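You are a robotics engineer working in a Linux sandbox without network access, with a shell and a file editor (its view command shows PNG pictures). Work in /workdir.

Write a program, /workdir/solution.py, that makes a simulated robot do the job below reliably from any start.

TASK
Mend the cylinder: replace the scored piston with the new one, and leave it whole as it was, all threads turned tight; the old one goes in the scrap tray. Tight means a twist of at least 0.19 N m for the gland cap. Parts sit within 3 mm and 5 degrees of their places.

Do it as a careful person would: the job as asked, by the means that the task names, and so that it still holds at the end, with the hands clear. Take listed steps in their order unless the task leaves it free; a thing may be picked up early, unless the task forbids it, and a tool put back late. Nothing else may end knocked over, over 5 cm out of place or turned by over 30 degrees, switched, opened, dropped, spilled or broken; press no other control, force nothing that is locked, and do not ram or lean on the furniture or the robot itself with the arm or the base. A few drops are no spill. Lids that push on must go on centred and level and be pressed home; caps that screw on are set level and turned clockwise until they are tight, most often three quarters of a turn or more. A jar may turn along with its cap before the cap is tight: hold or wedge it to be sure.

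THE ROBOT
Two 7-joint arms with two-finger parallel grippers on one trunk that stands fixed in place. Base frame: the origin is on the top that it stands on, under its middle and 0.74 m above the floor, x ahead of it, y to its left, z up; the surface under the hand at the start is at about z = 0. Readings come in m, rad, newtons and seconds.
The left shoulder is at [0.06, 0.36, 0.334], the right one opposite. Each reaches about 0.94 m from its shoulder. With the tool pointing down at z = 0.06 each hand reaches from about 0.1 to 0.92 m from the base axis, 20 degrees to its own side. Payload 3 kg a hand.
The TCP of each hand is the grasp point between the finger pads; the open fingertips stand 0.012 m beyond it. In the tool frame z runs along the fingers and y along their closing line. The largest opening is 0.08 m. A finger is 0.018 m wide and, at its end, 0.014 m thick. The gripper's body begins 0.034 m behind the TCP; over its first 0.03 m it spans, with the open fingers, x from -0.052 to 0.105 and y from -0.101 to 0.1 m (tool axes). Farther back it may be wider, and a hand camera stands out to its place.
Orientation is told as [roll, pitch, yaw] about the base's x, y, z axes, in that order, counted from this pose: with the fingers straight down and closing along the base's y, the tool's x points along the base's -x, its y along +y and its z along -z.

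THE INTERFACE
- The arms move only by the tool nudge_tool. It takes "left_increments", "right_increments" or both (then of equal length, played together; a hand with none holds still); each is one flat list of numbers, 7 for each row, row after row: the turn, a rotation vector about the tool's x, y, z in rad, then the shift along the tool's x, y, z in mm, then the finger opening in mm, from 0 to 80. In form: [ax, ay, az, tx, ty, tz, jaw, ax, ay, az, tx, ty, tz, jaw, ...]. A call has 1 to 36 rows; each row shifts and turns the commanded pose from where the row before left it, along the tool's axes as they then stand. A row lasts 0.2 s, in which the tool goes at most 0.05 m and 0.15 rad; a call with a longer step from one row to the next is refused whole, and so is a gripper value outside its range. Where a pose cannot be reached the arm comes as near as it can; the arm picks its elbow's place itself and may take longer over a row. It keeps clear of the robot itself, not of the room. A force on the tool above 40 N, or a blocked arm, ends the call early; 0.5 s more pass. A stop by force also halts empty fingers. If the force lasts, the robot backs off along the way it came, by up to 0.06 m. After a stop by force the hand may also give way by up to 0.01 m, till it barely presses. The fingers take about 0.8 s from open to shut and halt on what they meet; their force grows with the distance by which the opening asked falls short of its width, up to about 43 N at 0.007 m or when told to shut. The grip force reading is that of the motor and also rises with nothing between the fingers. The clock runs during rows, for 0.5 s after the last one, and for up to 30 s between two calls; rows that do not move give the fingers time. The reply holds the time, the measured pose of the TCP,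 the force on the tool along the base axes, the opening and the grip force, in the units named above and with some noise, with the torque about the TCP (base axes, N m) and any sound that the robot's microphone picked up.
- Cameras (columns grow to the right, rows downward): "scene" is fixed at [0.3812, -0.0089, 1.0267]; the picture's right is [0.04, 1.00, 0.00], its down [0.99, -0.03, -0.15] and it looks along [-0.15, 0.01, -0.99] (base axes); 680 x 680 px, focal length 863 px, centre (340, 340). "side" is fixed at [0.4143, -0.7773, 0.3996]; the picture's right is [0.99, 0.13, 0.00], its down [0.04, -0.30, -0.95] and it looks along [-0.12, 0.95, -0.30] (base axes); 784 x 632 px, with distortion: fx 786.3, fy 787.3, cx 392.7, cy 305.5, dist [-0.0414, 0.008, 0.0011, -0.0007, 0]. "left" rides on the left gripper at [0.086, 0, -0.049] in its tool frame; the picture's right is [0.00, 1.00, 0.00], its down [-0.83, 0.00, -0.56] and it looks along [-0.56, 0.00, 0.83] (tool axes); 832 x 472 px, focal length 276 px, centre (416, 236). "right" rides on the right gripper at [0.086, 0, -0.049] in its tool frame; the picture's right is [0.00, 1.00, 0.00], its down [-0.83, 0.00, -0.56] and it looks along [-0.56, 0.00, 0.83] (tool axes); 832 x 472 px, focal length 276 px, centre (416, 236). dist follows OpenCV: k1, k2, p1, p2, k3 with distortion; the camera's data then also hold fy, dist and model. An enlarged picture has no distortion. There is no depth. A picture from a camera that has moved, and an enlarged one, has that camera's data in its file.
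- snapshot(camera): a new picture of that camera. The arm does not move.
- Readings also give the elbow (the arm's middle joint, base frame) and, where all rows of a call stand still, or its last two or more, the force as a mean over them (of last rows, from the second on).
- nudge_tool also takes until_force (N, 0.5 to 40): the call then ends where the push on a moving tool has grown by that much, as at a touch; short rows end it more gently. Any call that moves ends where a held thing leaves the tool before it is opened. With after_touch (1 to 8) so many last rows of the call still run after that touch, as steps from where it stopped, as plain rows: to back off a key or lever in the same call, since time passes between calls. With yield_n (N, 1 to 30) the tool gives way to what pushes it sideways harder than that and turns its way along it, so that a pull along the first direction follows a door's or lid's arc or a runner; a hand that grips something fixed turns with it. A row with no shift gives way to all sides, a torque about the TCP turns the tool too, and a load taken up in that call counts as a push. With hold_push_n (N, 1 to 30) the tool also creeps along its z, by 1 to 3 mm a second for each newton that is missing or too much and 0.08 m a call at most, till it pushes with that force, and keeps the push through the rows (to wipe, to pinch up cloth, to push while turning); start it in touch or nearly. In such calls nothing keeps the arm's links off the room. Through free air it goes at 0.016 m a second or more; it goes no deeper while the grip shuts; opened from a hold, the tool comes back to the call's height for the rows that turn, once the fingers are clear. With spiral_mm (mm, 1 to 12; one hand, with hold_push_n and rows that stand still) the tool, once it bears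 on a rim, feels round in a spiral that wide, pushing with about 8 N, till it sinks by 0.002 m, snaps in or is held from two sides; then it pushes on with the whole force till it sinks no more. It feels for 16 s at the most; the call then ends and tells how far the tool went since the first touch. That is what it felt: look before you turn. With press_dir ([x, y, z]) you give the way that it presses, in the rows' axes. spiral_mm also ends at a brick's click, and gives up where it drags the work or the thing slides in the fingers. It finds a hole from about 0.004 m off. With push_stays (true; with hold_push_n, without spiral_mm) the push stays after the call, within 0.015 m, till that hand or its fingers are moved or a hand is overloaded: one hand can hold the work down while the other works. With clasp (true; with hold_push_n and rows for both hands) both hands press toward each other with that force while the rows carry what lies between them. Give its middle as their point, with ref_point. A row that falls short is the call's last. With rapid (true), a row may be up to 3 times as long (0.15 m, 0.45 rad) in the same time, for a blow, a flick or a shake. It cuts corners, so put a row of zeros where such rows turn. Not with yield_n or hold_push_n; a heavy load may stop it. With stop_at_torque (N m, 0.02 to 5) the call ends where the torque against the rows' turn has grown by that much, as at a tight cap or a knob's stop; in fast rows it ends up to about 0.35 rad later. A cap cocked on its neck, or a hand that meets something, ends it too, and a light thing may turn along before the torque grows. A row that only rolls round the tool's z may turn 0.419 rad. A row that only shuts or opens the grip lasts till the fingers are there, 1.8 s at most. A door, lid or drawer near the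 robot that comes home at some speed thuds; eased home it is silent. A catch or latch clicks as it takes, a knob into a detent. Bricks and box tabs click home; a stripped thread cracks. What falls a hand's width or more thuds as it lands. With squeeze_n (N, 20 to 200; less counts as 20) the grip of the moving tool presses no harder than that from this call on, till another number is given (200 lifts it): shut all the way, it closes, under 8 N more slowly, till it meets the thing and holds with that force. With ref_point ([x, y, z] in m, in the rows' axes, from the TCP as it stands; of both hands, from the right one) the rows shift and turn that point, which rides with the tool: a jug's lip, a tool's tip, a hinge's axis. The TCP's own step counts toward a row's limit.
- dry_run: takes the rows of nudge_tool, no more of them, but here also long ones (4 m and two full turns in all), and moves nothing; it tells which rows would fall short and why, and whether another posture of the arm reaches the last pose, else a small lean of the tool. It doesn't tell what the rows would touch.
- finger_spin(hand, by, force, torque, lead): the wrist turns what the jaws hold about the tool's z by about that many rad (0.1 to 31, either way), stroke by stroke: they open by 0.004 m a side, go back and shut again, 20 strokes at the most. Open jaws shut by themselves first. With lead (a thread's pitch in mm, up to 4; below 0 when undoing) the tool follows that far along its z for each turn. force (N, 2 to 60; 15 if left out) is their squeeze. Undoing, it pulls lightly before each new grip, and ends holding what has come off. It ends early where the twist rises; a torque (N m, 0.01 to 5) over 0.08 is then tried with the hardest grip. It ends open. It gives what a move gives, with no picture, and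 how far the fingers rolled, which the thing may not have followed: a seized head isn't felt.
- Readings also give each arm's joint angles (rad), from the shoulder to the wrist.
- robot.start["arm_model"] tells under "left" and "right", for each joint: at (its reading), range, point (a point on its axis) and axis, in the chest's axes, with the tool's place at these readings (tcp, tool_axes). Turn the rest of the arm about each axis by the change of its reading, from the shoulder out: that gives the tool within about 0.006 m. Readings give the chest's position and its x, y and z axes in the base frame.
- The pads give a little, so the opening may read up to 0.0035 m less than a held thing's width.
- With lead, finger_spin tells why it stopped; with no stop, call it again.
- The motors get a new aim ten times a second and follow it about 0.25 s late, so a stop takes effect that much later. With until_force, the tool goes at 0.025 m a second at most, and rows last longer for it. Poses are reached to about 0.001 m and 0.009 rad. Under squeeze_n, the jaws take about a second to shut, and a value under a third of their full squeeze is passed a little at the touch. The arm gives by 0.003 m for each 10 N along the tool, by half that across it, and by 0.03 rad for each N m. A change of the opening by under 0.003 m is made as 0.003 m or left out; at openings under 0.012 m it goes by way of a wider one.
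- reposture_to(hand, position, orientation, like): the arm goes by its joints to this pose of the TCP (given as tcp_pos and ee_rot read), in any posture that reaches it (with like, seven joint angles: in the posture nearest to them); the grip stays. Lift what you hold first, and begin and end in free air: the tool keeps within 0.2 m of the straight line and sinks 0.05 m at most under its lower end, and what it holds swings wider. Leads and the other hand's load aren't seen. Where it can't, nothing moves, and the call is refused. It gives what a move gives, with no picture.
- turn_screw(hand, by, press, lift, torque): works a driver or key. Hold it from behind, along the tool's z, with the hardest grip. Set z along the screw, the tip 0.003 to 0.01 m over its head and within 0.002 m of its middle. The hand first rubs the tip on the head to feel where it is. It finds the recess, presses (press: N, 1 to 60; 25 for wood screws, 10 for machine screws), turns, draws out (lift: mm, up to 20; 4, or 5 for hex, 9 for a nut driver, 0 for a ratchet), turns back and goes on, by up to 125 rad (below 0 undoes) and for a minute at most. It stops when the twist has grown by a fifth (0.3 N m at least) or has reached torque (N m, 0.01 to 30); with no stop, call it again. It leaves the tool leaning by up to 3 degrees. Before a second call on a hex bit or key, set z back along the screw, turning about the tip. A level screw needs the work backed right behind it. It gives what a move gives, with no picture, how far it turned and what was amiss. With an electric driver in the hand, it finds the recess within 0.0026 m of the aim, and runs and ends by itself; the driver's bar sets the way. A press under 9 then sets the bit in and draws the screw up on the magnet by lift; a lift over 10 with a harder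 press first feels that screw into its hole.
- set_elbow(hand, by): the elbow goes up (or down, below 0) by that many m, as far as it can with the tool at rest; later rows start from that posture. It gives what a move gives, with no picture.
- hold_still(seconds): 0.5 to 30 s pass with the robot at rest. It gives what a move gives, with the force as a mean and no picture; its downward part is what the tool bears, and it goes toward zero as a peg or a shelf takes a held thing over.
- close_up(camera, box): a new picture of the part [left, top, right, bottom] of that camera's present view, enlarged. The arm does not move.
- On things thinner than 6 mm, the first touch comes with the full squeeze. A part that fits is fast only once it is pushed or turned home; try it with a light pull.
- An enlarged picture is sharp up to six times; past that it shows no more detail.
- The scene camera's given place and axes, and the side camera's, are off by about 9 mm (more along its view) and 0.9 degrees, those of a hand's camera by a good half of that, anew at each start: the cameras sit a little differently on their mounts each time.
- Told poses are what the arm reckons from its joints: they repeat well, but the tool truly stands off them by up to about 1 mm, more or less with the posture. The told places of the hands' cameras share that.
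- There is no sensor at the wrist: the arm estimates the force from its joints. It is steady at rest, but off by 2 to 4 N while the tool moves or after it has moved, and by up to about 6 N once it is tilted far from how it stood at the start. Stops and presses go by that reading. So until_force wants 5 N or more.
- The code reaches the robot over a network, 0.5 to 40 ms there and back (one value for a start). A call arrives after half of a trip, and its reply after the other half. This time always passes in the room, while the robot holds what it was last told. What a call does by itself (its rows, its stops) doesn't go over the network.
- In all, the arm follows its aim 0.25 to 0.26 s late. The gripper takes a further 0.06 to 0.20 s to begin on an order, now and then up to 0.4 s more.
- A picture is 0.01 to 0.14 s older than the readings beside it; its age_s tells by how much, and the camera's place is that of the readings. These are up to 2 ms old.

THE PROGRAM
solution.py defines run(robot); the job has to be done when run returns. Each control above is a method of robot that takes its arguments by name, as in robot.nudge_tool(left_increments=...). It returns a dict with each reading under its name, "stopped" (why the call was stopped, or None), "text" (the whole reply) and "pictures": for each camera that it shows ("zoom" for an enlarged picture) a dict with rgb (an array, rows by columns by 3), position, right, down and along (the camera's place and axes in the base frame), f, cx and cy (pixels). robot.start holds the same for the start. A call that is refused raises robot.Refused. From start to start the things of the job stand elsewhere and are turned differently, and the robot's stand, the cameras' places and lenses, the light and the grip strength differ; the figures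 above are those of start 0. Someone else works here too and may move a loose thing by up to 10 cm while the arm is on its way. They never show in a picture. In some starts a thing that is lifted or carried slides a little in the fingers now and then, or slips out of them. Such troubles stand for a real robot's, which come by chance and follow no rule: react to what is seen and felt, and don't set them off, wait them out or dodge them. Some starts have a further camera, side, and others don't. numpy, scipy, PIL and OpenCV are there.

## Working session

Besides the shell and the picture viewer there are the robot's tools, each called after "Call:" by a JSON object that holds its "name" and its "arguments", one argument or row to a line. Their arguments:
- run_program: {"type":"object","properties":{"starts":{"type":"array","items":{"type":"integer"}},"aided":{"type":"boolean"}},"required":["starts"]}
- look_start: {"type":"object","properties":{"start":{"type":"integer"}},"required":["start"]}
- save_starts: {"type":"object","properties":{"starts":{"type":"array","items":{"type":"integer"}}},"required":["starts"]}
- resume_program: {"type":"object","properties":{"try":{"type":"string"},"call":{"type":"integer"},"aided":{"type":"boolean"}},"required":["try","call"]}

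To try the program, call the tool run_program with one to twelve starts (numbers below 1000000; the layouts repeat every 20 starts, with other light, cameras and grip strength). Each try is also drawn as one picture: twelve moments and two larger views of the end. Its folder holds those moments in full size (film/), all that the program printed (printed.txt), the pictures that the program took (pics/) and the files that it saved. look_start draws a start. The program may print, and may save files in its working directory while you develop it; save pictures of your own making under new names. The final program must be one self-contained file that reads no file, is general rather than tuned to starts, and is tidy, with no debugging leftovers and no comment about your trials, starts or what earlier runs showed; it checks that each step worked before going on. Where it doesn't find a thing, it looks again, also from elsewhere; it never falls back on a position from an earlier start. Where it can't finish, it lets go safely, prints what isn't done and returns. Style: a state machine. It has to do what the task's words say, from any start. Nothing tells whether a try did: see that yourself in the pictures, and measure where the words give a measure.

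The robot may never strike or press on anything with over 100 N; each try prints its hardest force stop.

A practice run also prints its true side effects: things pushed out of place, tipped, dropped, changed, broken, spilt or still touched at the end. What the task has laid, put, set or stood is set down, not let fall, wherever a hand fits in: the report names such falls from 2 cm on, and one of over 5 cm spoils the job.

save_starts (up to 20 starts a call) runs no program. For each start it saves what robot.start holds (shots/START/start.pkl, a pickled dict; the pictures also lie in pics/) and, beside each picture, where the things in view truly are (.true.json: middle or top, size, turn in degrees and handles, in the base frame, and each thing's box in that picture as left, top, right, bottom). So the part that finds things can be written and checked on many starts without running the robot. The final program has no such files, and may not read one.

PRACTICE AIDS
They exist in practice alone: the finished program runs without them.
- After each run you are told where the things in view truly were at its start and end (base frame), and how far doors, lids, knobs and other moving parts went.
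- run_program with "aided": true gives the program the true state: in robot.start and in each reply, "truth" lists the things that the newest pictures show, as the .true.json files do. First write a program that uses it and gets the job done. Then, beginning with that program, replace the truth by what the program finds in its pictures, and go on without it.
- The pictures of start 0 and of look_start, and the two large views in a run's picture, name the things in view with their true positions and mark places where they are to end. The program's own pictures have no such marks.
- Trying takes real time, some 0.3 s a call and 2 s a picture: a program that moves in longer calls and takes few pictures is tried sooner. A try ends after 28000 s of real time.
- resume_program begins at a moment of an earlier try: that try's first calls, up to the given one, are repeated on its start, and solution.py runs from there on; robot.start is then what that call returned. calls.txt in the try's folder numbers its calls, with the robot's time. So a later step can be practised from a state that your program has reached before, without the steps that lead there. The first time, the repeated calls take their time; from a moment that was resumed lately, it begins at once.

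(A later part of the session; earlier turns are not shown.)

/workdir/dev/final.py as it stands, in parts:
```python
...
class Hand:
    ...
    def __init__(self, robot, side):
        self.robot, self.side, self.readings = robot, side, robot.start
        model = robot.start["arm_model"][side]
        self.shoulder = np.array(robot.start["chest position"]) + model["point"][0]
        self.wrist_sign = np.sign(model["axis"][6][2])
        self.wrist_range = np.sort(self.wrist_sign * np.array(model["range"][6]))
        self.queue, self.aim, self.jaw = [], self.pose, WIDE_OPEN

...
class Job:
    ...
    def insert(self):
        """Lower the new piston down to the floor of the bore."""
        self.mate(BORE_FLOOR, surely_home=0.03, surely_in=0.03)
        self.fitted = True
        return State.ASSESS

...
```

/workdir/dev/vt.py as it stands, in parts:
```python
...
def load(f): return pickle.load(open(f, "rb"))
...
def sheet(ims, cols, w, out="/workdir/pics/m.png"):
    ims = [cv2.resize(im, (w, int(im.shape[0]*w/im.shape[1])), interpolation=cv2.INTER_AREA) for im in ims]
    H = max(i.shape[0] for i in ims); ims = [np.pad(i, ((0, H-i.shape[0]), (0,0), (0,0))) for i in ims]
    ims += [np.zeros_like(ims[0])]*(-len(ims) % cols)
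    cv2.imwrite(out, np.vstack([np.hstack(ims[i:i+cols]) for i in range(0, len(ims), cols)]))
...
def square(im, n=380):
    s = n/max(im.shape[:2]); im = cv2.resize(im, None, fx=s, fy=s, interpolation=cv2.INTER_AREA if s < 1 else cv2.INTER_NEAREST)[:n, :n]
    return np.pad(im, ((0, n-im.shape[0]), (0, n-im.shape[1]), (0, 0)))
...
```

```bash
cd /workdir && sed -n 330,600p dev/p7*.py; cat dev/dbg.py dev/dbgrun.py dev/chaos.py dev/vt.py
```

```text
            cap = fit([close], CAP_ON_ROD, seen_at(close, pixel, CAP_HOME + Part.MIDDLE), sideways())
            self.fixture = Fixture.find(view, near=cap.foot) if cap.score > GOOD_MATCH else None
            if self.fixture:
                self.fixture.middle = at(cap.foot, 0)
                self.sightings = [(close, fit([close], CAP_ON_ROD, cap, anyways(close, cap.foot)).point(Part.MIDDLE))]
                self.wanted = NEW
                return State.MEASURE if self.spot(view, NEW) else None
        return None

    def close_looks(self, view, part):
        """Enlarged views of the blobs that may be a part, each with the blob's pixel. Printed likenesses are left out."""
        blobs = view.blobs(part.colour, part.radius)
        spots = view.on_level(blobs, part.radius)
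        likely = (spots[:, 0] > 0.03) & (spots[:, 0] < 0.66) & (np.abs(spots[:, 1]) < 0.55)
        likely &= self.from_shoulders(spots) > 0.11
        if self.leaflet:
            likely &= ~self.leaflet.covers(view, blobs)
        for spot in spots[likely][:4]:
            close = self.camera.zoom(view, spot, 0.02 + part.length)
            yield close, close.project(spot)

    def spot(self, view, part):
        """Note where a part is; returns whether that is known well enough to grip it.

        One view will do if it stands on the table, and two from different places if it rests any other way.
        """
        earlier = list(self.glimpses[part])
        for close, pixel in self.close_looks(view, part):
            place = part.fit_level(close, seen_at(close, pixel, Part.MIDDLE))
            if part.worth(close, place) > part.sure and not (self.fixture.spans(place.foot) or self.tray.spans(place.foot)):
                self.places[part] = place
                return True
            place = part.fit_fallen(close, pixel)
            if part.worth(close, place) > FAIR_MATCH:
                self.places[part] = place
                self.glimpses[part].append((close, place))
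                for other_view, other in earlier:
                    joint = part.fit_jointly([close, other_view], [place, other])
                    if joint.score > max(FAIR_MATCH, 0.42 * (place.score + other.score)):
                        self.places[part] = joint
                        return True
                return False
        return False

    def cap_on_cylinder(self, view):
        """An enlarged view of the cylinder's top, and the best match for the cap there."""
        guess = Place(self.on_axis(CAP_HOME + 0.003))
        close = self.camera.zoom(view, guess.point(0.02), 0.055)
        return close, fit([close], CAP_ON_ROD, guess, anyways(close, guess.foot))

    def inspect_cap(self):
        _, cap = self.cap_on_cylinder(self.camera.look())
        if cap.score < GOOD_MATCH or apart(cap.foot, self.fixture.middle) > 0.01:
            raise Trouble("the cap is not on the cylinder")
        return cap

    def home_in(self, part, place, pose):
        """Hover over a part till it is seen to be where the hand expects it; returns the grip's pose and the place."""
        first = place
        for _ in range(5):
            close = self.camera.zoom(self.camera.look(), place.point(part.length / 2), 0.03 + part.length / 2)
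            seen = part.fit_level(close, place)
            if seen.score < FAIR_MATCH or apart(seen.foot, first.foot) > 0.012:
                raise Trouble(f"the {part.name} is not where it was")
            swing = wrap(seen.heading - place.heading) * place.tilted
            goal = seen.foot + turn(swing * UP) @ (pose.pos - place.foot)
            shift, pose, place = apart(goal, pose.pos), Pose.pitched(goal, pose.yaw + swing, pose.pitch), seen
            self.hand.to(pose.height(self.hand.aim.pos[2])).wait().go()
            if shift < 0.002:
                return pose, place
        raise Trouble(f"the {part.name} does not stay still")

    # ------------------------------------------------------------ planning

    def obstacles(self, apart_from):
        """Points on the cylinder in its fixture, the tray, the leaflet and the loose parts but one."""
        return np.vstack([thing.points() for thing in (self.fixture, self.tray, self.leaflet) if thing]
                         + [part.points(place) for part, place in self.places.items() if part is not apart_from])

    def from_shoulders(self, point):
        return np.minimum(apart(point, self.hand.shoulder), apart(point, self.idle_hand.shoulder))

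    def cramping(self, spot):
        """The cost of working close to the robot."""
        return 40 * max(0, 0.32 - self.from_shoulders(spot))

    def yaws(self, point, first=0.0, step=np.pi / 8):
        """The yaws `first` plus so many steps that the wrist allows at a point."""
        low, high = self.hand.yaw_range(point)
        return first + step * np.arange(np.ceil((low - first) / step), (high - first) / step)

    @staticmethod
    def pose_for(place, grip, yaw, pitch, shallow=0.0):
        """The pose for a grip, raised by `shallow` or as far as the table asks."""
        pose = Pose.pitched(place.point(grip.height) + grip.aside * UP, yaw, pitch)
        return pose.shifted(UP * max(shallow, 0.0025 - heights_of(grip.boxes, pose)[0]))

    def grips_on(self, part, place):
        """The options for gripping a part. Best is the grip with which an upright hand can hold it upright."""
        own, options = part.points(place), []
        for grip in part.grips:
            if grip.aside and abs(place.axis[2]) > 0.4:
                continue
            first = place.heading + np.pi / 2 * bool(grip.aside)
            point = place.point(grip.height)
            for yaw in self.yaws(point, first, np.pi) if place.tilted else self.yaws(point):
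                for pitch in GRIP_PITCHES:
                    for shallow in (0, 0.004, 0.007) if not (place.upright or grip.aside) else (0,):
                        pose = self.pose_for(place, grip, yaw, pitch, shallow)
                        if not clears_table(grip, pose) or clearances(grip.boxes, pose, own)[BODY].min() < 0.004:
                            continue
                        ways = Hold.of(part, grip, place, pose).ways_down()
                        if part is OLD or grip is not part.grips[0]:
                            cost = 2 * abs(pitch) + (12 if part is not OLD else 0.3 * part.grips.index(grip))
                        else:
                            cost = abs(pitch) + (ways[0][0] if ways else np.inf)
                        options.append(Option(cost + 100 * shallow + 2 * bool(grip.aside), pose, grip))
        return options

    def ways_onto(self, spot, cost):
        """The options for setting the held part down on a spot, each with whether it then stands."""
        return [(Option(cost + extra, self.hold.pose_on(spot, yaw, pitch), self.hold.grip), stands)
                for extra, pitch, stands in self.hold.ways_down() for yaw in self.yaws(spot)]

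    @staticmethod
    def crowding(pose, grip, obstacles):
        """The cost of how near the hand comes to things; it has no end if that is too near."""
        if not clears_table(grip, pose):
            return np.inf
        room = clearances(grip.boxes, pose, obstacles)
        if room[FINGERS].min() < 0.001 or room[BODY].min() < 0.003:
            return np.inf
        return 60 * max(0, 0.025 - room[BODY].min()) + 60 * max(0, 0.006 - room[FINGERS].min())

    def choose(self, options, part):
        """The cheapest option that leaves the hand room and is in reach."""
        def near(pose, others):
            return sum(other.gap(pose)[0] < 0.045 and other.gap(pose)[1] < 0.17 for other in others)

        obstacles, refused = self.obstacles(part), []
        for option in options:
            option.cost += 0.1 * abs(option.pose.yaw - self.hand.aim.yaw) + 0.5 * near(option.pose, self.failed)
            option.cost += self.crowding(option.pose, option.grip, obstacles)
            if option.then and option.cost < np.inf:
                option.cost += self.crowding(option.then, part.grips[0], obstacles)
        for option in sorted(options, key=lambda option: option.cost):
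            if option.cost == np.inf or len(refused) > 150:
                break
            if not near(option.pose, refused):
                later = (option.then.height(ABOVE_ALL + 0.08), option.then) if option.then else ()
                if self.hand.reaches(*self.route(option.pose), option.pose.height(ABOVE_ALL + 0.08), *later):
                    self.chosen = option.pose
                    return option
                refused.append(option.pose)
        raise Trouble(f"the hand has no way to get there with the {part.name}")

    def safe_height(self, pose):
        """The TCP height at which the hand and its load pass over the cylinder and the parts."""
        lowest = heights_of(OPEN_HAND, pose).min()
        if self.hold:
            lowest = min(lowest, self.hold.part.points(self.hold.place_at(pose))[:, 2].min())
        return ABOVE_ALL + pose.pos[2] - lowest

    def route(self, goal):
        """Up, across and down; higher where the leaflet is in the way."""
        start, parts = self.hand.aim, np.linspace(0, 1, 12)
        lowest = max(self.safe_height(start.toward(goal, part)) for part in parts)
        page = self.leaflet.points() if self.leaflet else np.full((1, 3), 9.0)
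        for level in lowest + np.array([0, 0.05, 0.1, 0.15]):
            first, second = start.height(max(level, start.pos[2])), goal.height(max(level, goal.pos[2]))
            if all(clearances(OPEN_HAND, first.toward(second, part), page).min() > 0.01 for part in parts):
                break
        return first, second, goal

    # ------------------------------------------------------------ moving

    def travel(self, goal):
        self.hand.to(*self.route(goal)).wait().go()
        if self.hold and not self.hand.grips(self.hold.grip.width):
            raise Trouble(f"the {self.hold.part.name} is no longer held")

    def rise(self):
        hand = self.hand
        hand.to(hand.aim.height(max(self.safe_height(hand.aim), hand.aim.pos[2])), shift=0.018).go(slack=0.012)
        if not self.hold:
            hand.open(WIDE_OPEN)

    def lift(self, hold):
        self.hold, self.chosen = hold, None
        self.rise()

    def let_go(self):
        hand, hold, self.hold, self.chosen = self.hand, self.hold, None, None
        self.places[hold.part] = hold.place_at(hand.aim)
        hand.open(hold.grip.jaw).wait(2)
        self.rise()

    def set_down(self, options, colour, radius):
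        """Set the held part down in the best way. If it is upright, its spot can be seen to show only `colour`."""
        hand, hold = self.hand, self.hold
        obstacles = KDTree(self.obstacles(hold.part))
        options = [option for option in options
                   if obstacles.query(hold.part.points(hold.place_at(option.pose)))[0].min() > 0.008]
        pose = self.choose(options, hold.part).pose
        self.travel(pose.height(self.safe_height(pose)))
        place = hold.place_at(pose)
        if place.upright and abs(pose.pitch) < 0.2:
            around = np.vstack([tube_points(place.foot, UP, part * radius, 0, 0, 0.004) for part in (0.3, 0.65, 1)])
            if self.camera.look().share(colour, around) < 0.93:
                raise Trouble(f"the spot for the {hold.part.name} is not as expected")
        hand.to(pose.shifted(0.045 * UP)).go()
        if not hand.feel(pose.pos - 0.008 * UP, 6) or hand.aim.pos[2] > pose.pos[2] + 0.026:
            raise Trouble(f"the {hold.part.name} did not come to rest at the expected height")
        self.let_go()

    def mate(self, height, surely_home, surely_in):
        """Lower the held part along the cylinder's axis toward a height, feeling for the way where it catches.

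        It may hang lower in the fingers than when it was taken, so the hand may stop short by `surely_in`.
        """
        hand, hold, spot = self.hand, self.hold, self.on_axis(height)
        options = [Option(0, hold.pose_on(spot, yaw, hold.standing_pitch), hold.grip) for yaw in self.yaws(spot)]
        pose = self.choose(options, hold.part).pose
        self.travel(pose.height(self.safe_height(pose)))
        caught = np.inf
        for _ in range(4):
            if not hand.feel(at(hand.aim.pos, pose.pos[2] - 0.008), 8):
                raise Trouble(f"the {hold.part.name} met nothing")
            short = hand.aim.pos[2] - pose.pos[2]
            if short < surely_home or short > caught - 0.002:
                break
            caught = short
            hand.spiral(0.004)
        if short > surely_in or not hand.grips(hold.grip.width):
            raise Trouble(f"the {hold.part.name} does not go into its place")
        self.let_go()

    def hover_over_cylinder(self):
        """Bring the open hand upright over the rod; returns the range of yaws there."""
        hand = self.hand
        low, high = hand.yaw_range(self.fixture.middle)
        hand.open(WIDE_OPEN)
        self.travel(Pose(self.on_axis(ABOVE_ALL + 0.012), np.clip(hand.aim.yaw, low + 0.3, high - 0.3)))
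        return hand.yaw_range()

    def grip_cap(self, foot, yaw, squeeze=200):
        """Take a new grip on the cap on the cylinder, with its foot at this height."""
        hand, grip = self.hand, CAP.grips[0]
        pose = Pose(self.on_axis(foot + grip.height + 0.001), yaw)
        if hand.jaw == WIDE_OPEN:
            hand.roll(yaw).open(grip.jaw).go()
            if hand.feel(pose.pos):
                raise Trouble("the fingers met something on their way to the cap")
        else:
            hand.open(grip.width + 0.011).to(replace(pose, yaw=hand.aim.yaw)).roll(yaw).go(free=False)
        hand.shut().go(free=False, squeeze_n=squeeze)
        if not hand.grips(grip.width):
            raise Trouble("the fingers missed the cap")

    def twist_borne(self):
        """Turn the gripped cap a little further and let go; returns the twist that it bore."""
        hand = self.hand
        hand.roll(hand.aim.yaw - 0.16, angle=0.04).wait(3).go(free=False)
        loaded = hand.read("torque")[2]
        hand.open(CAP.grips[0].width + 0.011).wait(3).go(free=False)
        return loaded - hand.read("torque")[2]


def run(robot):
    Job(robot).run()


import pickle
np.set_printoptions(precision=4, suppress=True, linewidth=200)
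class Spy:
    """development wrapper: logs calls to log.txt, keeps pictures and truth"""
    def __init__(s, robot):
        s.r, s.start, s.Refused, s.n, s.seen, s.pics = robot, robot.start, robot.Refused, 0, {}, 0
        s.last = dict(robot.start); s.f = open("log.txt", "w"); s.tag = ""
    def log(s, *a): print(*a, file=s.f, flush=True)
    def truth(s, name):
        return s.seen[name][3]
    def watch(s, r):
        p = np.array(s.last["left_tcp_pos"]); R = Rotation.from_euler("xyz", s.last["left_ee_rot"]).as_matrix() @ FINGERS_DOWN
        for t in r.get("truth", []):
            if "centre" not in t: continue
            w = np.array(t["centre"]); rel = R.T @ (w - p); o = s.seen.get(t["name"])
            if o is not None and ((np.linalg.norm(w - o[0]) > 0.003 and np.linalg.norm(rel - o[1]) > 0.003) or abs(t["tilt"] - o[2]) > 2):
                s.log("   !!!", t["name"], "world", o[0], "->", w, "rel", o[1].round(3), "->", rel.round(3), "tilt", t["tilt"], "yaw", t["yaw"])
            s.seen[t["name"]] = (w, rel, t["tilt"], t)
    def __getattr__(s, name):
        fn = getattr(s.r, name)
        def call(**kw):
            r = fn(**kw); s.n += 1; s.last.update(r)
            h = kw.get("hand") or ("right" if "right_increments" in kw and "left_increments" not in kw else "left")
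            o = {k: (np.round(v, 2).tolist() if isinstance(v, list) else v) for k, v in kw.items() if "incr" not in k}
            if name in ("snapshot", "close_up"):
                cam = list(r["pictures"].values())[0]
                pickle.dump(dict(cam=cam, pos=s.last["left_tcp_pos"], rot=s.last["left_ee_rot"], opening=s.last["left_opening"], truth=r.get("truth"), tag=s.tag), open(f"v{s.n:03d}_{s.tag}.pkl", "wb"))
                s.log(s.n, name, o)
            elif "t" in r:
                extra = [l for l in r["text"].split("\n") if not l.startswith(("left", "right", "chest", "t:", "stopped"))]
                s.log(s.n, h[0], name.replace("nudge_tool", ""), o or "", "t", r["t"], r[h+"_tcp_pos"], r[h+"_ee_rot"], "F", r[h+"_wrist_force"], "Tz", r[h+"_torque"][2], "op", r[h+"_opening"], r[h+"_gripper_force"], "q7", r[h+"_joint angles"][6],
                      (r["stopped"] or "").replace("the force on the tool changed by as much as was asked; the commanded pose now lies on the row's line, as far along as the tool got", "TOUCH"), extra or "")
            else: s.log(s.n, name, r["text"][:150])
            s.watch(r)
            return r
        return call


import time
_STATES = [s.name.lower() for s in State if s is not State.DONE]
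_trace = []
CHAOS = None
def _traced(name):
    fn = getattr(Job, name)
    def call(self):
        self.robot.tag = name
        self.robot.log("==", name, "wanted", self.wanted and self.wanted.name, "cpu", round(time.process_time(), 1))
        _trace.append(name[:4])
        try:
            return fn(self)
        except Exception as e:
            self.robot.log("   XXX", repr(e)); raise
    setattr(Job, name, call)
for _n in _STATES: _traced(_n)
_LOG = []
def _show(r):
    if isinstance(r, tuple): r = r[-1]
    if isinstance(r, Place): return f"foot {r.foot} axis {r.axis.round(2)} tilt {np.degrees(np.arccos(np.clip(r.axis[2], -1, 1))):.0f} score {r.score:.2f}"
    if isinstance(r, Option): return f"cost {r.cost:.2f} pos {r.pose.pos} yaw {r.pose.yaw:.2f} pitch {r.pose.pitch:.2f} grip {r.grip.height, r.grip.width} then {r.then and round(r.then.yaw, 2)}"
    return r
def _logged(cls, name):
    fn = getattr(cls, name)
    def call(self, *a, **k):
        r = fn(self, *a, **k)
        _LOG[0].log("   ", name, getattr(self, "name", ""), _show(r), f"centre {r.point(self.length / 2)}" if cls is Part else "")
        if name == "twist_borne": _trace.append(f"tw{r:.2f}")
        return r
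    setattr(cls, name, call)
for _n in ("cap_on_cylinder", "choose", "twist_borne"): _logged(Job, _n)
for _n in ("fit_level", "fit_fallen", "fit_jointly"): _logged(Part, _n)
def run(robot):
    spy = Spy(robot); _LOG.append(spy)
    job = Job(spy)
    if CHAOS: CHAOS(job, spy)
    try:
        job.run()
    except Exception:
        import traceback
        print(traceback.format_exc()[-1200:])
    print(" ".join(_trace), "calls", spy.n, "t", spy.last.get("t"))


SEED, ODDS = 1, dict(cap=0.85, old=0.6, new=0.85)
def CHAOS(job, spy):
    rng = np.random.default_rng([SEED] + [int(abs(x) * 1e4) for x in spy.start["left_tcp_pos"] + spy.start["right_tcp_pos"]])
    plan = {}
    for key, part in (("cap", CAP), ("old", OLD), ("new", NEW)):
        if rng.random() < ODDS[key]: plan[part] = int(rng.integers(5, 15))
    late_cap = rng.random() < 0.5
    spy.log("chaos plan", {p.name: n for p, n in plan.items()}, "late cap", late_cap)
    real = Spy.__getattr__(spy, "nudge_tool")
    def nudge(**kw):
        part = job.hold and job.hold.part
        if part in plan and set(kw) == {"left_increments"} and (part is not CAP or job.fitted == late_cap):
            rows = np.reshape(kw["left_increments"], (-1, 7)).copy()
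            moving = np.flatnonzero(np.abs(rows[:, :6]).max(axis=1) > 0)
            k = plan[part]
            if k < len(moving) or (len(moving) and spy.tag not in ("take", "unscrew")):
                k = moving[min(k, len(moving) - 1)]
                del plan[part]
                rows[k:, 6] = job.hold.grip.width * 1000 + 14
                rows = np.vstack([rows[:k + 3], [[0] * 6 + [rows[k, 6]]] * 2, [[0] * 7] * 2])
                spy.log("   CHAOS drop", part.name, "row", k); _trace.append("DROP")
                r = dict(real(left_increments=rows[:36].ravel().tolist())); r["stopped"] = "the held thing left the tool (injected)"
                return r
            plan[part] -= len(moving)
        return real(**kw)
    spy.nudge_tool = nudge
"""offline test helpers"""
import pickle, glob, sys, os, time
src = "".join(open(f"/workdir/dev/{n}.py").read() for n in os.environ.get("PARTS", "p1_head p2_motion p3_room p4_sight p5_parts p6_things").split() if os.path.exists(f"/workdir/dev/{n}.py"))
exec(compile(src, "sol", "exec"))
np.set_printoptions(precision=4, suppress=True, linewidth=220)
RUNS = sorted(glob.glob("/workdir/runs/009_start*"), key=lambda d: int(d.split("start")[1]))
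def files(d, tag): return sorted(glob.glob(f"{d}/v*_{tag}.pkl"))
def load(f): return pickle.load(open(f, "rb"))
def mat_of(d): return np.median(log_colours(load(files(d, "survey")[0])["cam"]["rgb"])[40:280].reshape(-1, 3), axis=0)
def tru(v, name):
    for t in v["truth"] or []:
        if t["name"] == name and "centre" in t: return np.array(t["centre"])
def tool(v): return np.array(v["pos"]), Rotation.from_euler("xyz", v["rot"]).as_matrix() @ FINGERS_DOWN
PAL = np.array([[40,120,40],[0,220,255],[0,0,255],[255,80,0],[255,255,255],[0,0,0],[30,80,150]], np.float32)
def classes(view): return np.clip(view.colours @ PAL, 0, 255).astype(np.uint8)
def sheet(ims, cols, w, out="/workdir/pics/m.png"):
    ims = [cv2.resize(im, (w, int(im.shape[0]*w/im.shape[1])), interpolation=cv2.INTER_AREA) for im in ims]
    H = max(i.shape[0] for i in ims); ims = [np.pad(i, ((0, H-i.shape[0]), (0,0), (0,0))) for i in ims]
    ims += [np.zeros_like(ims[0])]*(-len(ims) % cols)
    cv2.imwrite(out, np.vstack([np.hstack(ims[i:i+cols]) for i in range(0, len(ims), cols)]))
def overlay(rgb, view, profile, place):
    labels, w, _ = paint(view, profile, place); im = rgb[:, :, ::-1].copy()
    l = labels.astype(int); l[l >= len(profile)] = 0
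    e = np.zeros(l.shape, bool); e[1:] |= l[1:] != l[:-1]; e[:, 1:] |= l[:, 1:] != l[:, :-1]
    im[w][e] = (255, 0, 255); return im, w
def crop(im, w, pad=10):
    return im[max(0, w[0].start-pad):w[0].stop+pad, max(0, w[1].start-pad):w[1].stop+pad]
def square(im, n=380):
    s = n/max(im.shape[:2]); im = cv2.resize(im, None, fx=s, fy=s, interpolation=cv2.INTER_AREA if s < 1 else cv2.INTER_NEAREST)[:n, :n]
    return np.pad(im, ((0, n-im.shape[0]), (0, n-im.shape[1]), (0, 0)))
def setup(d):
    """mat colour and mount of a run of the state machine"""
    fs = sorted(glob.glob(f"{d}/v*.pkl"))
    mat = np.median(log_colours(load(fs[0])["cam"]["rgb"][:236]), axis=(0, 1))
    cyl = at(tru(load(fs[0]), "gland cap"), CAP_HOME); sights = []
    for f in [fs[1]] + files(d, "measure")[1:4:2]:
        view = View(load(f)["cam"], mat, np.zeros(6))
        g = Place(view.on_level(view.project(cyl) if sights else np.array([416, 236]), CAP_HOME + 0.02) - 0.02 * UP)
        g = Place(view.on_level(np.argwhere(view.colours @ BRASS > 0.5).mean(0)[::-1], CAP_HOME + 0.02) - 0.02 * UP)
        sights.append((view, FIT(view, CAP_ON_ROD, g, anyways(view, g.foot)).point(0.013)))
    return mat, *calibrate(sights, CAP_HOME + 0.013)
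FIT = lambda view, *a: fit([view], *a)
CAP_HOME = 0.074
```

View /workdir/start0/pics/000_scene.png

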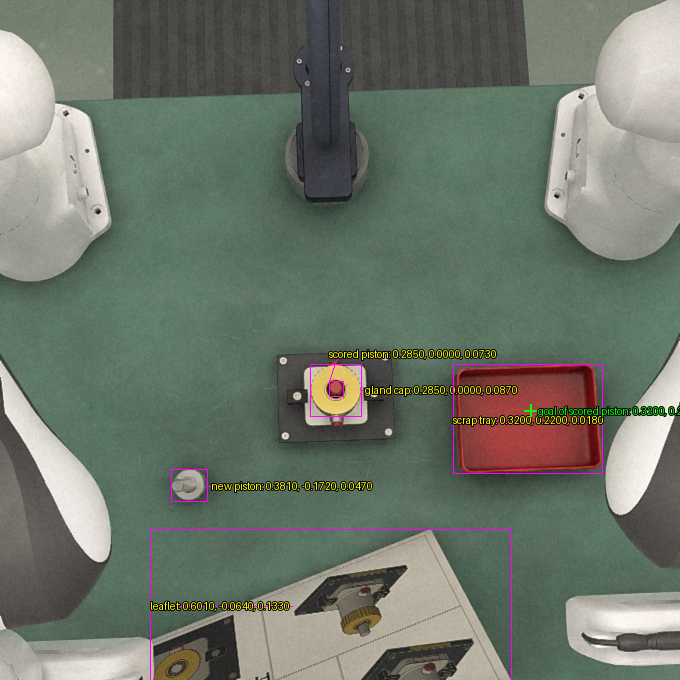

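```bash
cd /workdir && ls runs && cat /tmp/d.py /tmp/b.py dev/show.py dev/lg.sh dev/tight.py; for d in runs/015_*; do echo $d; cat $d/printed.txt | cut -c1-600; done
```

```text
002_start0
003_start0
004_start0
005_start24
005_start4
005_start44
006_start0
007_start1
007_start3
007_start5
007_start6
008_start1
008_start3
008_start5
008_start6
009_start10
009_start11
009_start12
009_start13
009_start14
009_start15
009_start16
009_start17
009_start2
009_start7
009_start8
009_start9
010_start8
011_start8
012_start0
012_start1
012_start3
013_start0
013_start1
013_start3
014_start0
014_start1
014_start2
014_start3
014_start4
014_start8
015_start10
015_start11
015_start12
015_start13
015_start14
015_start15
015_start16
015_start18
015_start5
015_start6
015_start7
015_start9
016_start0
import sys; sys.path.insert(0,'/workdir/dev')
from vt import *
for d in sorted(glob.glob('/workdir/runs/01[45]_start*')):
    fs=sorted(glob.glob(d+'/v*_assess.pkl'))
    mat=np.median(log_colours(load(fs[0])["cam"]["rgb"][:236]),axis=(0,1))
    seen=set(); old=None; out=[]; leaf=None
    for f in fs:
        v=load(f)
        if v['cam']['f']>300: continue
        o=tru(v,'scored piston'); old=o if o is not None else old
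        key=(tuple(np.round(old,2)),tuple(np.round(v['pos'],1)))
        if key in seen: continue
        seen.add(key)
        view=View(v['cam'],mat,np.zeros(6)); tray=Tray.find(view); leaf=leaf or Leaflet.find(view)
        if tray is None: out.append('notray'); continue
        inside=np.array([tray.point(a,b,0.015) for a in np.linspace(-0.06,0.06,40) for b in np.linspace(-0.04,0.04,27)])
        sh=view.share(DARK+BROWN,inside)
        size=0.018*view.focus/view.eye[2]; share=view.colours@BROWN
        resp=cv2.GaussianBlur(share,(0,0),0.5*size)-cv2.GaussianBlur(share,(0,0),1.4*size)
        b=view.blobs(BROWN,0.018); s=view.on_level(b,0.018); ok=(s[:,0]>0.03)&(s[:,0]<0.66)&(abs(s[:,1])<0.55)&~leaf.covers(view,b)
        out.append(('IN ' if tray.spans(old) else 'out')+f' {sh:.3f} '+' '.join(('T' if tray.spans(p) else 'o')+f'{resp[q[1],q[0]]:.2f}' for q,p in list(zip(b[ok],s[ok]))[:2]))
    print(d[-11:],' | '.join(out))
# offline check of the planner with a stand-in robot
import sys, pickle, time; sys.path.insert(0,'/workdir')
import os; os.chdir('/tmp')
from solution import *
import solution
class R:
    class Refused(Exception): pass
    start=pickle.load(open('/workdir/shots/3/start.pkl','rb'))
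    def dry_run(s,**k): return dict(text='every row is in reach')
    def log(s,*a): print(*a)
r=R(); solution._LOG.append(r); j=Job(r)
j.fixture=Fixture(np.array([.335,-.05,0]),np.array([0,1.,0])); j.tray=Tray(np.array([.37,.17,0]),np.array([0,1.,0])); j.leaflet=Leaflet(np.array([.47,-.05,0]),heading(0.26),0.21)
j.places={CAP:Place(np.array([.196,.065,0]))}
class Stop(Exception): pass
def travel(g): raise Stop
j.travel=travel
def trial(part,place):
    t=time.time(); j.hold=None; print('--',part.name,place.foot,place.axis.round(2))
    o=j.choose(j.grips_on(part,place),part); j.hold=Hold.of(part,o.grip,place,o.pose); print('  ways',j.hold.ways_down(),round(time.time()-t,1))
    for f in ((j.scrap,) if part is OLD else (j.put_down,j.insert if part is NEW else j.seat)[:1+place.upright]):
        try: f()
        except Stop: print('  ',round(time.time()-t,1))
trial(NEW,Place(np.array([.3225,-.158,.0199]),unit(np.array([.974,.17,-.149]))))
trial(NEW,Place(np.array([.272,-.144,.017]),unit(np.array([.62,.74,.27]))))
trial(NEW,Place(np.array([.3,-.3,.0199]),unit(np.array([.974,.17,-.149]))))
trial(NEW,Place(np.array([.276,-.196,0])))
trial(OLD,Place(np.array([.335,-.05,0.026])))
trial(OLD,Place(np.array([.3,.07,.0199]),unit(np.array([.974,.17,-.149]))))
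j.places={NEW:Place(np.array([.335,-.05,0.026]))}
trial(CAP,Place(np.array([.3,-.2,0])))
trial(CAP,Place(np.array([.3,-.2,0.026]),-UP))
trial(CAP,Place(np.array([.3,-.2,0.027]),heading(1.)))
"""show.py run first_call last_call [cols]: the pictures of a stretch of a run, cropped to the middle if zoomed"""
import sys; sys.path.insert(0,'/workdir/dev')
from vt import *
ims=[]
for spec in sys.argv[1:]:
    run,a,b=spec.split(':'); d='/workdir/runs/'+run
    fs=sorted(glob.glob(d+'/v*.pkl'))
    mat=np.median(log_colours(load(fs[0])["cam"]["rgb"][:236]),axis=(0,1))
    for f in fs:
        n=int(os.path.basename(f)[1:4])
        if int(a)<=n<=int(b):
            v=load(f); view=View(v['cam'],mat,np.zeros(6)); im=v['cam']['rgb'][:,:,::-1].copy(); cl=classes(view)
            im=np.hstack([im[:,130:702],cl[:,130:702]]); cv2.putText(im,f'{run} {n}',(5,30),0,1,(255,0,255),2); ims.append(im)
sheet(ims,3,640)
#!/bin/bash
# compact log: lg.sh run from to
grep -v "dry_run\|close_up\|snapshot" /workdir/runs/$1/log.txt | sed -e "s/; the commanded pose is now the measured one//; s/ (left hand)//; s/ q7 [-0-9.]*//; s/ Tz [-0-9.]*//; s/'//g; s/  */ /g" | sed -n "${2:-1},${3:-9999}p" | cut -c1-${4:-190}
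import sys, glob, pickle, re
for d in sys.argv[1:]:
    fs = sorted(glob.glob(d + "/v*_tighten.pkl"))
    out = []
    for f in fs[1::2]:
        for t in pickle.load(open(f, "rb"))["truth"] or []:
            if t["name"] == "gland cap": out.append((t["yaw"], t["centre"][2]))
    print(d, out)
    L = open(d + "/log.txt").read().split("\n")
    for i, l in enumerate(L):
        if "twist_borne" in l:
            for m in L[i-3:i]:
                g = re.search(r"\] \[\S+ \S+ (\S+)\] F .* Tz (\S+) op (\S+) (\S+)", m)
                print("     ", m[:28], g and g.groups(), "STOP" if "torque grew" in m else "")
runs/015_start10
SCRAP: the held thing left the tool (injected)
TAKE: the scored piston is not where it was
TAKE: the scored piston is not where it was
TAKE: the scored piston is not where it was
TAKE: the scored piston is not where it was
TAKE: the scored piston is not where it was
TAKE: the scored piston is not where it was
TAKE: the scored piston is not where it was
TAKE: the scored piston is not where it was
TAKE: the scored piston is not where it was
TAKE: the scored piston is not where it was
ASSESS: the scored piston is nowhere to be seen
TAKE: the scored piston is not where it was
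ASSESS: the scored piston is nowhere to be seen
Not finished: the scored piston is not in the scrap tray; the new piston is not in the cylinder; the cap has not been put back and tightened.
prep asse meas unsc put_ asse take scra DROP reco asse take reco asse take reco asse take reco asse take reco asse take reco asse take reco asse take reco asse take reco asse take reco asse take reco asse reco asse take reco asse reco reco calls 487 t 424.5
runs/015_start11
PUT_DOWN: the held thing left the tool (injected)
SCRAP: the held thing left the tool (injected)
TAKE: the scored piston is not where it was
TAKE: the scored piston is not where it was
TAKE: stopped in row 6 (left hand): the held thing left the tool; the commanded pose is now the measured one
TAKE: the held thing left the tool (injected)
TAKE: stopped in row 5 (left hand): the held thing left the tool; the commanded pose is now the measured one
Done: the new piston is in, the cap is tight and the scored piston is in the scrap tray.
prep asse meas unsc put_ DROP reco asse take scra DROP reco asse take reco asse take reco asse take scra asse take reco asse take DROP reco asse take reco asse take inse asse take seat tigh tw0.45 asse calls 230 t 307.8
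runs/015_start12
TAKE: the held thing left the tool (injected)
TAKE: the gland cap is not where it was
SEAT: the held thing left the tool (injected)
Done: the new piston is in, the cap is tight and the scored piston is in the scrap tray.
prep asse meas unsc put_ asse take scra asse take DROP reco asse take inse asse take reco asse take seat DROP reco asse take seat tigh tw0.58 asse calls 166 t 258.6
runs/015_start13
PUT_DOWN: the held thing left the tool (injected)
TAKE: the held thing left the tool (injected)
SEAT: the hand has no way to get there with the gland cap
SEAT: the hand has no way to get there with the gland cap
TAKE: the gland cap is not where it was
SEAT: the hand has no way to get there with the gland cap
SEAT: the hand has no way to get there with the gland cap
SEAT: the hand has no way to get there with the gland cap
SEAT: the hand has no way to get there with the gland cap
SEAT: the hand has no way to get there with the gland cap
SEAT: the hand has no way to get there with the gland cap
SEAT: the hand has no way to get there with the gland cap
SEAT: the hand has no way to get there with the gland cap
SEAT: the hand has no way to get there with the gland cap
Not finished: the cap has not been put back and tightened.
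prep asse meas unsc put_ DROP reco asse take scra asse take DROP reco asse take put_ asse take put_ asse take inse asse take seat reco asse put_ asse take seat reco asse put_ asse take reco asse take seat reco asse put_ asse take seat reco asse put_ asse take seat reco asse put_ asse take seat reco asse put_ asse take seat reco asse put_ asse take seat reco asse put_ asse take seat reco asse put_ asse take seat reco asse put_ asse take seat reco put_ reco calls 437 t 598.9
runs/015_start14
INSERT: the held thing left the tool (injected)
The new piston is not on the table: feeling for it in the bore.
TAKE: the fingers missed the new piston
The new piston is not on the table: feeling for it in the bore.
TAKE: the fingers missed the new piston
The new piston is not on the table: feeling for it in the bore.
TAKE: the fingers missed the new piston
SEAT: the held thing left the tool (injected)
Done: the new piston is in, the cap is tight and the scored piston is in the scrap tray.
prep asse meas unsc put_ asse take scra asse take inse DROP reco asse take put_ asse take reco asse take reco asse take reco asse take put_ asse take inse asse take seat DROP reco asse take seat tigh tw0.73 asse calls 358 t 454.0
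runs/015_start15
SCRAP: the held thing left the tool (injected)
ASSESS: the scored piston is nowhere to be seen
ASSESS: the scored piston is nowhere to be seen
ASSESS: the scored piston is nowhere to be seen
TAKE: the scored piston is not where it was
ASSESS: the scored piston is nowhere to be seen
ASSESS: the scored piston is nowhere to be seen
ASSESS: the scored piston is nowhere to be seen
ASSESS: the scored piston is nowhere to be seen
ASSESS: the scored piston is nowhere to be seen
TAKE: the scored piston is not where it was
ASSESS: the scored piston is nowhere to be seen
ASSESS: the scored piston is nowhere to be seen
ASSESS: the scored piston is nowhere to be seen
Not finished: the scored piston is not in the scrap tray; the new piston is not in the cylinder; the cap has not been put back and tightened.
prep asse meas unsc put_ asse take scra DROP reco asse reco asse reco asse reco asse take reco asse reco asse reco asse reco asse reco asse reco asse take reco asse reco asse reco asse reco reco calls 492 t 363.0
runs/015_start16
INSERT: the held thing left the tool (injected)
The new piston is not on the table: feeling for it in the bore.
TAKE: the fingers missed the new piston
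The new piston is not on the table: feeling for it in the bore.
TAKE: the fingers missed the new piston
The new piston is not on the table: feeling for it in the bore.
TAKE: the fingers missed the new piston
TAKE: the held thing left the tool (injected)
Done: the new piston is in, the cap is tight and the scored piston is in the scrap tray.
prep asse meas unsc put_ asse take scra asse take inse DROP reco asse take reco asse take reco asse take reco asse take put_ asse take put_ asse take inse asse take DROP reco asse take seat tigh tw0.01 tw0.27 tw0.70 asse calls 343 t 495.6
runs/015_start18
UNSCREW: stopped in row 3 (left hand): the held thing left the tool; the commanded pose is now the measured one
UNSCREW: the held thing left the tool (injected)
SCRAP: the held thing left the tool (injected)
ASSESS: the scored piston is nowhere to be seen
ASSESS: the scored piston is nowhere to be seen
ASSESS: the scored piston is nowhere to be seen
ASSESS: the scored piston is nowhere to be seen
ASSESS: the scored piston is nowhere to be seen
ASSESS: the scored piston is nowhere to be seen
INSERT: the held thing left the tool (injected)
PUT_DOWN: the arm fell short
TAKE: stopped in row 6 (left hand): the held thing left the tool; the commanded pose is now the measured one
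TAKE: stopped in row 5 (left hand): the held thing left the tool; the commanded pose is now the measured one
TAKE: stopped in row 6 (left hand): the held thing left the tool; the commanded pose is now the measured one
Not finished: the new piston is not in the cylinder; the cap has not been put back and tightened.
prep asse meas unsc reco asse unsc DROP reco asse unsc put_ asse take scra DROP reco asse reco asse reco asse reco asse reco asse reco asse reco asse take scra asse take inse DROP reco asse take put_ asse take put_ reco asse put_ asse take reco asse take reco asse take reco reco calls 536 t 549.6
runs/015_start5
PUT_DOWN: the held thing left the tool (injected)
SCRAP: the held thing left the tool (injected)
ASSESS: the scored piston is nowhere to be seen
ASSESS: the scored piston is nowhere to be seen
ASSESS: the scored piston is nowhere to be seen
ASSESS: the scored piston is nowhere to be seen
ASSESS: the scored piston is nowhere to be seen
ASSESS: the scored piston is nowhere to be seen
ASSESS: the scored piston is nowhere to be seen
ASSESS: the scored piston is nowhere to be seen
ASSESS: the scored piston is nowhere to be seen
ASSESS: the scored piston is nowhere to be seen
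ASSESS: the scored piston is nowhere to be seen
ASSESS: the scored piston is nowhere to be seen
Not finished: the scored piston is not in the scrap tray; the new piston is not in the cylinder; the cap has not been put back and tightened.
prep asse meas unsc put_ DROP reco asse take scra DROP reco asse reco asse reco asse reco asse reco asse reco asse reco asse reco asse reco asse reco asse reco asse reco asse reco reco calls 507 t 389.5
runs/015_start6
PUT_DOWN: the held thing left the tool (injected)
INSERT: the held thing left the tool (injected)
Done: the new piston is in, the cap is tight and the scored piston is in the scrap tray.
prep asse meas unsc put_ DROP reco asse take scra asse take inse DROP reco asse take put_ asse take put_ asse take inse asse take seat tigh tw0.27 tw0.89 asse calls 201 t 311.2
runs/015_start7
PUT_DOWN: the held thing left the tool (injected)
SCRAP: the held thing left the tool (injected)
TAKE: stopped in row 8 (left hand): the held thing left the tool; the commanded pose is now the measured one
TAKE: the scored piston is not where it was
TAKE: the scored piston is not where it was
TAKE: the scored piston is not where it was
TAKE: the scored piston is not where it was
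TAKE: the scored piston is not where it was
TAKE: the scored piston is not where it was
TAKE: the scored piston is not where it was
TAKE: stopped in row 4 (left hand): the held thing left the tool; the commanded pose is now the measured one
TAKE: the held thing left the tool (injected)
TAKE: stopped in row 8 (left hand): the held thing left the tool; the commanded pose is now the measured one
TAKE: stopped in row 4 (left hand): the held thing left the tool; the commanded pose is now the measured one
Not finished: the new piston is not in the cylinder; the cap has not been put back and tightened.
prep asse meas unsc put_ DROP reco asse take scra DROP reco asse take reco asse take reco asse take reco asse take reco asse take reco asse take reco asse take reco asse take reco asse take scra asse take reco asse take DROP reco asse take put_ asse take reco asse take reco reco calls 409 t 438.6
runs/015_start9
PUT_DOWN: the held thing left the tool (injected)
TAKE: stopped in row 5 (left hand): the held thing left the tool; the commanded pose is now the measured one
TAKE: the held thing left the tool (injected)
TAKE: stopped in row 4 (left hand): the held thing left the tool; the commanded pose is now the measured one
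TAKE: the held thing left the tool (injected)
TAKE: the gland cap is not where it was
SEAT: stopped in row 4 (left hand): the held thing left the tool; the commanded pose is now the measured one
TAKE: the arm fell short
Done: the new piston is in, the cap is tight and the scored piston is in the scrap tray.
prep asse meas unsc put_ DROP reco asse take reco asse take DROP reco asse take scra asse take reco asse take DROP reco asse take inse asse take reco asse take seat reco asse take put_ asse take reco asse take put_ asse take put_ asse take put_ asse take seat tigh tw0.47 asse calls 327 t 494.5
```

```bash
cd /workdir && cat > /tmp/capviews.py <<'EOF'
import sys; sys.path.insert(0,'/workdir/dev')
from vt import *
ims=[]
for d in sorted(glob.glob('/workdir/runs/01[2-5]_start*')):
    seen=set()
    for f in sorted(glob.glob(d+'/v*.pkl')):
        v=load(f)
        if v['cam']['f']<300 or not v['truth']: continue
        for t in v['truth']:
            if t['name']=='gland cap' and 'centre' in t and t['tilt']>30:
                c=v['cam']; ax=np.column_stack([c['right'],c['down'],c['along']]); l=(np.array(t['centre'])-c['position'])@ax
                px=np.array([c['cx'],c['cy']])+c['f']*l[:2]/l[2]; r=0.045*c['f']/l[2]
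                key=(tuple(np.round(t['centre'],2)),tuple(np.round(v['pos'],2)))
                if key in seen or not (0<px[0]<832 and 0<px[1]<472) or abs(px[0]-416)>150: continue
                seen.add(key)
                im=c['rgb'][max(0,int(px[1]-r)):int(px[1]+r),max(0,int(px[0]-r)):int(px[0]+r),::-1]
                im=square(np.ascontiguousarray(im),240); cv2.putText(im,f"{d[-7:]} {os.path.basename(f)[1:4]} t{t['tilt']:.0f}",(2,14),0,0.5,(255,0,255),1); ims.append(im)
                print(d[-11:],os.path.basename(f),t)
sheet(ims[:48],8,240)
EOF
python3 /tmp/capviews.py | cut -c1-260 | head -60
```

```text
/015_start9 v158_assess.pkl {'name': 'gland cap', 'centre': [0.209, 0.004, 0.013], 'size': [0.054, 0.054, 0.026], 'yaw': 27.0, 'tilt': 180, 'foot_top_z': [0.0, 0.026]}
/015_start9 v163_assess.pkl {'name': 'gland cap', 'centre': [0.209, 0.004, 0.013], 'size': [0.054, 0.054, 0.026], 'yaw': 27.0, 'tilt': 180, 'foot_top_z': [0.0, 0.026]}
/015_start9 v167_take.pkl {'name': 'gland cap', 'centre': [0.209, 0.004, 0.013], 'size': [0.054, 0.054, 0.026], 'yaw': 27.0, 'tilt': 180, 'foot_top_z': [0.0, 0.026]}
/015_start9 v170_take.pkl {'name': 'gland cap', 'centre': [0.209, 0.004, 0.013], 'size': [0.054, 0.054, 0.026], 'yaw': 27.0, 'tilt': 180, 'foot_top_z': [0.0, 0.026]}
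/015_start9 v191_assess.pkl {'name': 'gland cap', 'centre': [0.462, 0.406, 0.027], 'size': [0.054, 0.054, 0.026], 'yaw': 89.0, 'tilt': 90, 'foot_top_z': [-0.006, 0.06]}
/015_start9 v201_take.pkl {'name': 'gland cap', 'centre': [0.462, 0.406, 0.027], 'size': [0.054, 0.054, 0.026], 'yaw': 89.0, 'tilt': 90, 'foot_top_z': [-0.006, 0.06]}
/015_start9 v204_take.pkl {'name': 'gland cap', 'centre': [0.462, 0.406, 0.027], 'size': [0.054, 0.054, 0.026], 'yaw': 89.0, 'tilt': 90, 'foot_top_z': [-0.006, 0.06]}
/015_start9 v222_take.pkl {'name': 'gland cap', 'centre': [0.462, 0.406, 0.027], 'size': [0.054, 0.054, 0.026], 'yaw': 89.0, 'tilt': 90, 'foot_top_z': [-0.006, 0.06]}
/015_start9 v239_assess.pkl {'name': 'gland cap', 'centre': [0.177, -0.039, 0.013], 'size': [0.054, 0.054, 0.026], 'yaw': 12.0, 'tilt': 180, 'foot_top_z': [0.0, 0.026]}
/015_start9 v244_assess.pkl {'name': 'gland cap', 'centre': [0.177, -0.039, 0.013], 'size': [0.054, 0.054, 0.026], 'yaw': 12.0, 'tilt': 180, 'foot_top_z': [0.0, 0.026]}
/015_start9 v251_take.pkl {'name': 'gland cap', 'centre': [0.177, -0.039, 0.013], 'size': [0.054, 0.054, 0.026], 'yaw': 12.0, 'tilt': 180, 'foot_top_z': [0.0, 0.026]}
/015_start9 v266_assess.pkl {'name': 'gland cap', 'centre': [0.218, 0.086, 0.027], 'size': [0.054, 0.054, 0.026], 'yaw': -90.0, 'tilt': 90, 'foot_top_z': [-0.009, 0.063]}
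/015_start9 v271_assess.pkl {'name': 'gland cap', 'centre': [0.218, 0.086, 0.027], 'size': [0.054, 0.054, 0.026], 'yaw': -90.0, 'tilt': 90, 'foot_top_z': [-0.009, 0.063]}
/015_start9 v275_take.pkl {'name': 'gland cap', 'centre': [0.218, 0.086, 0.027], 'size': [0.054, 0.054, 0.026], 'yaw': -90.0, 'tilt': 90, 'foot_top_z': [-0.009, 0.063]}
```

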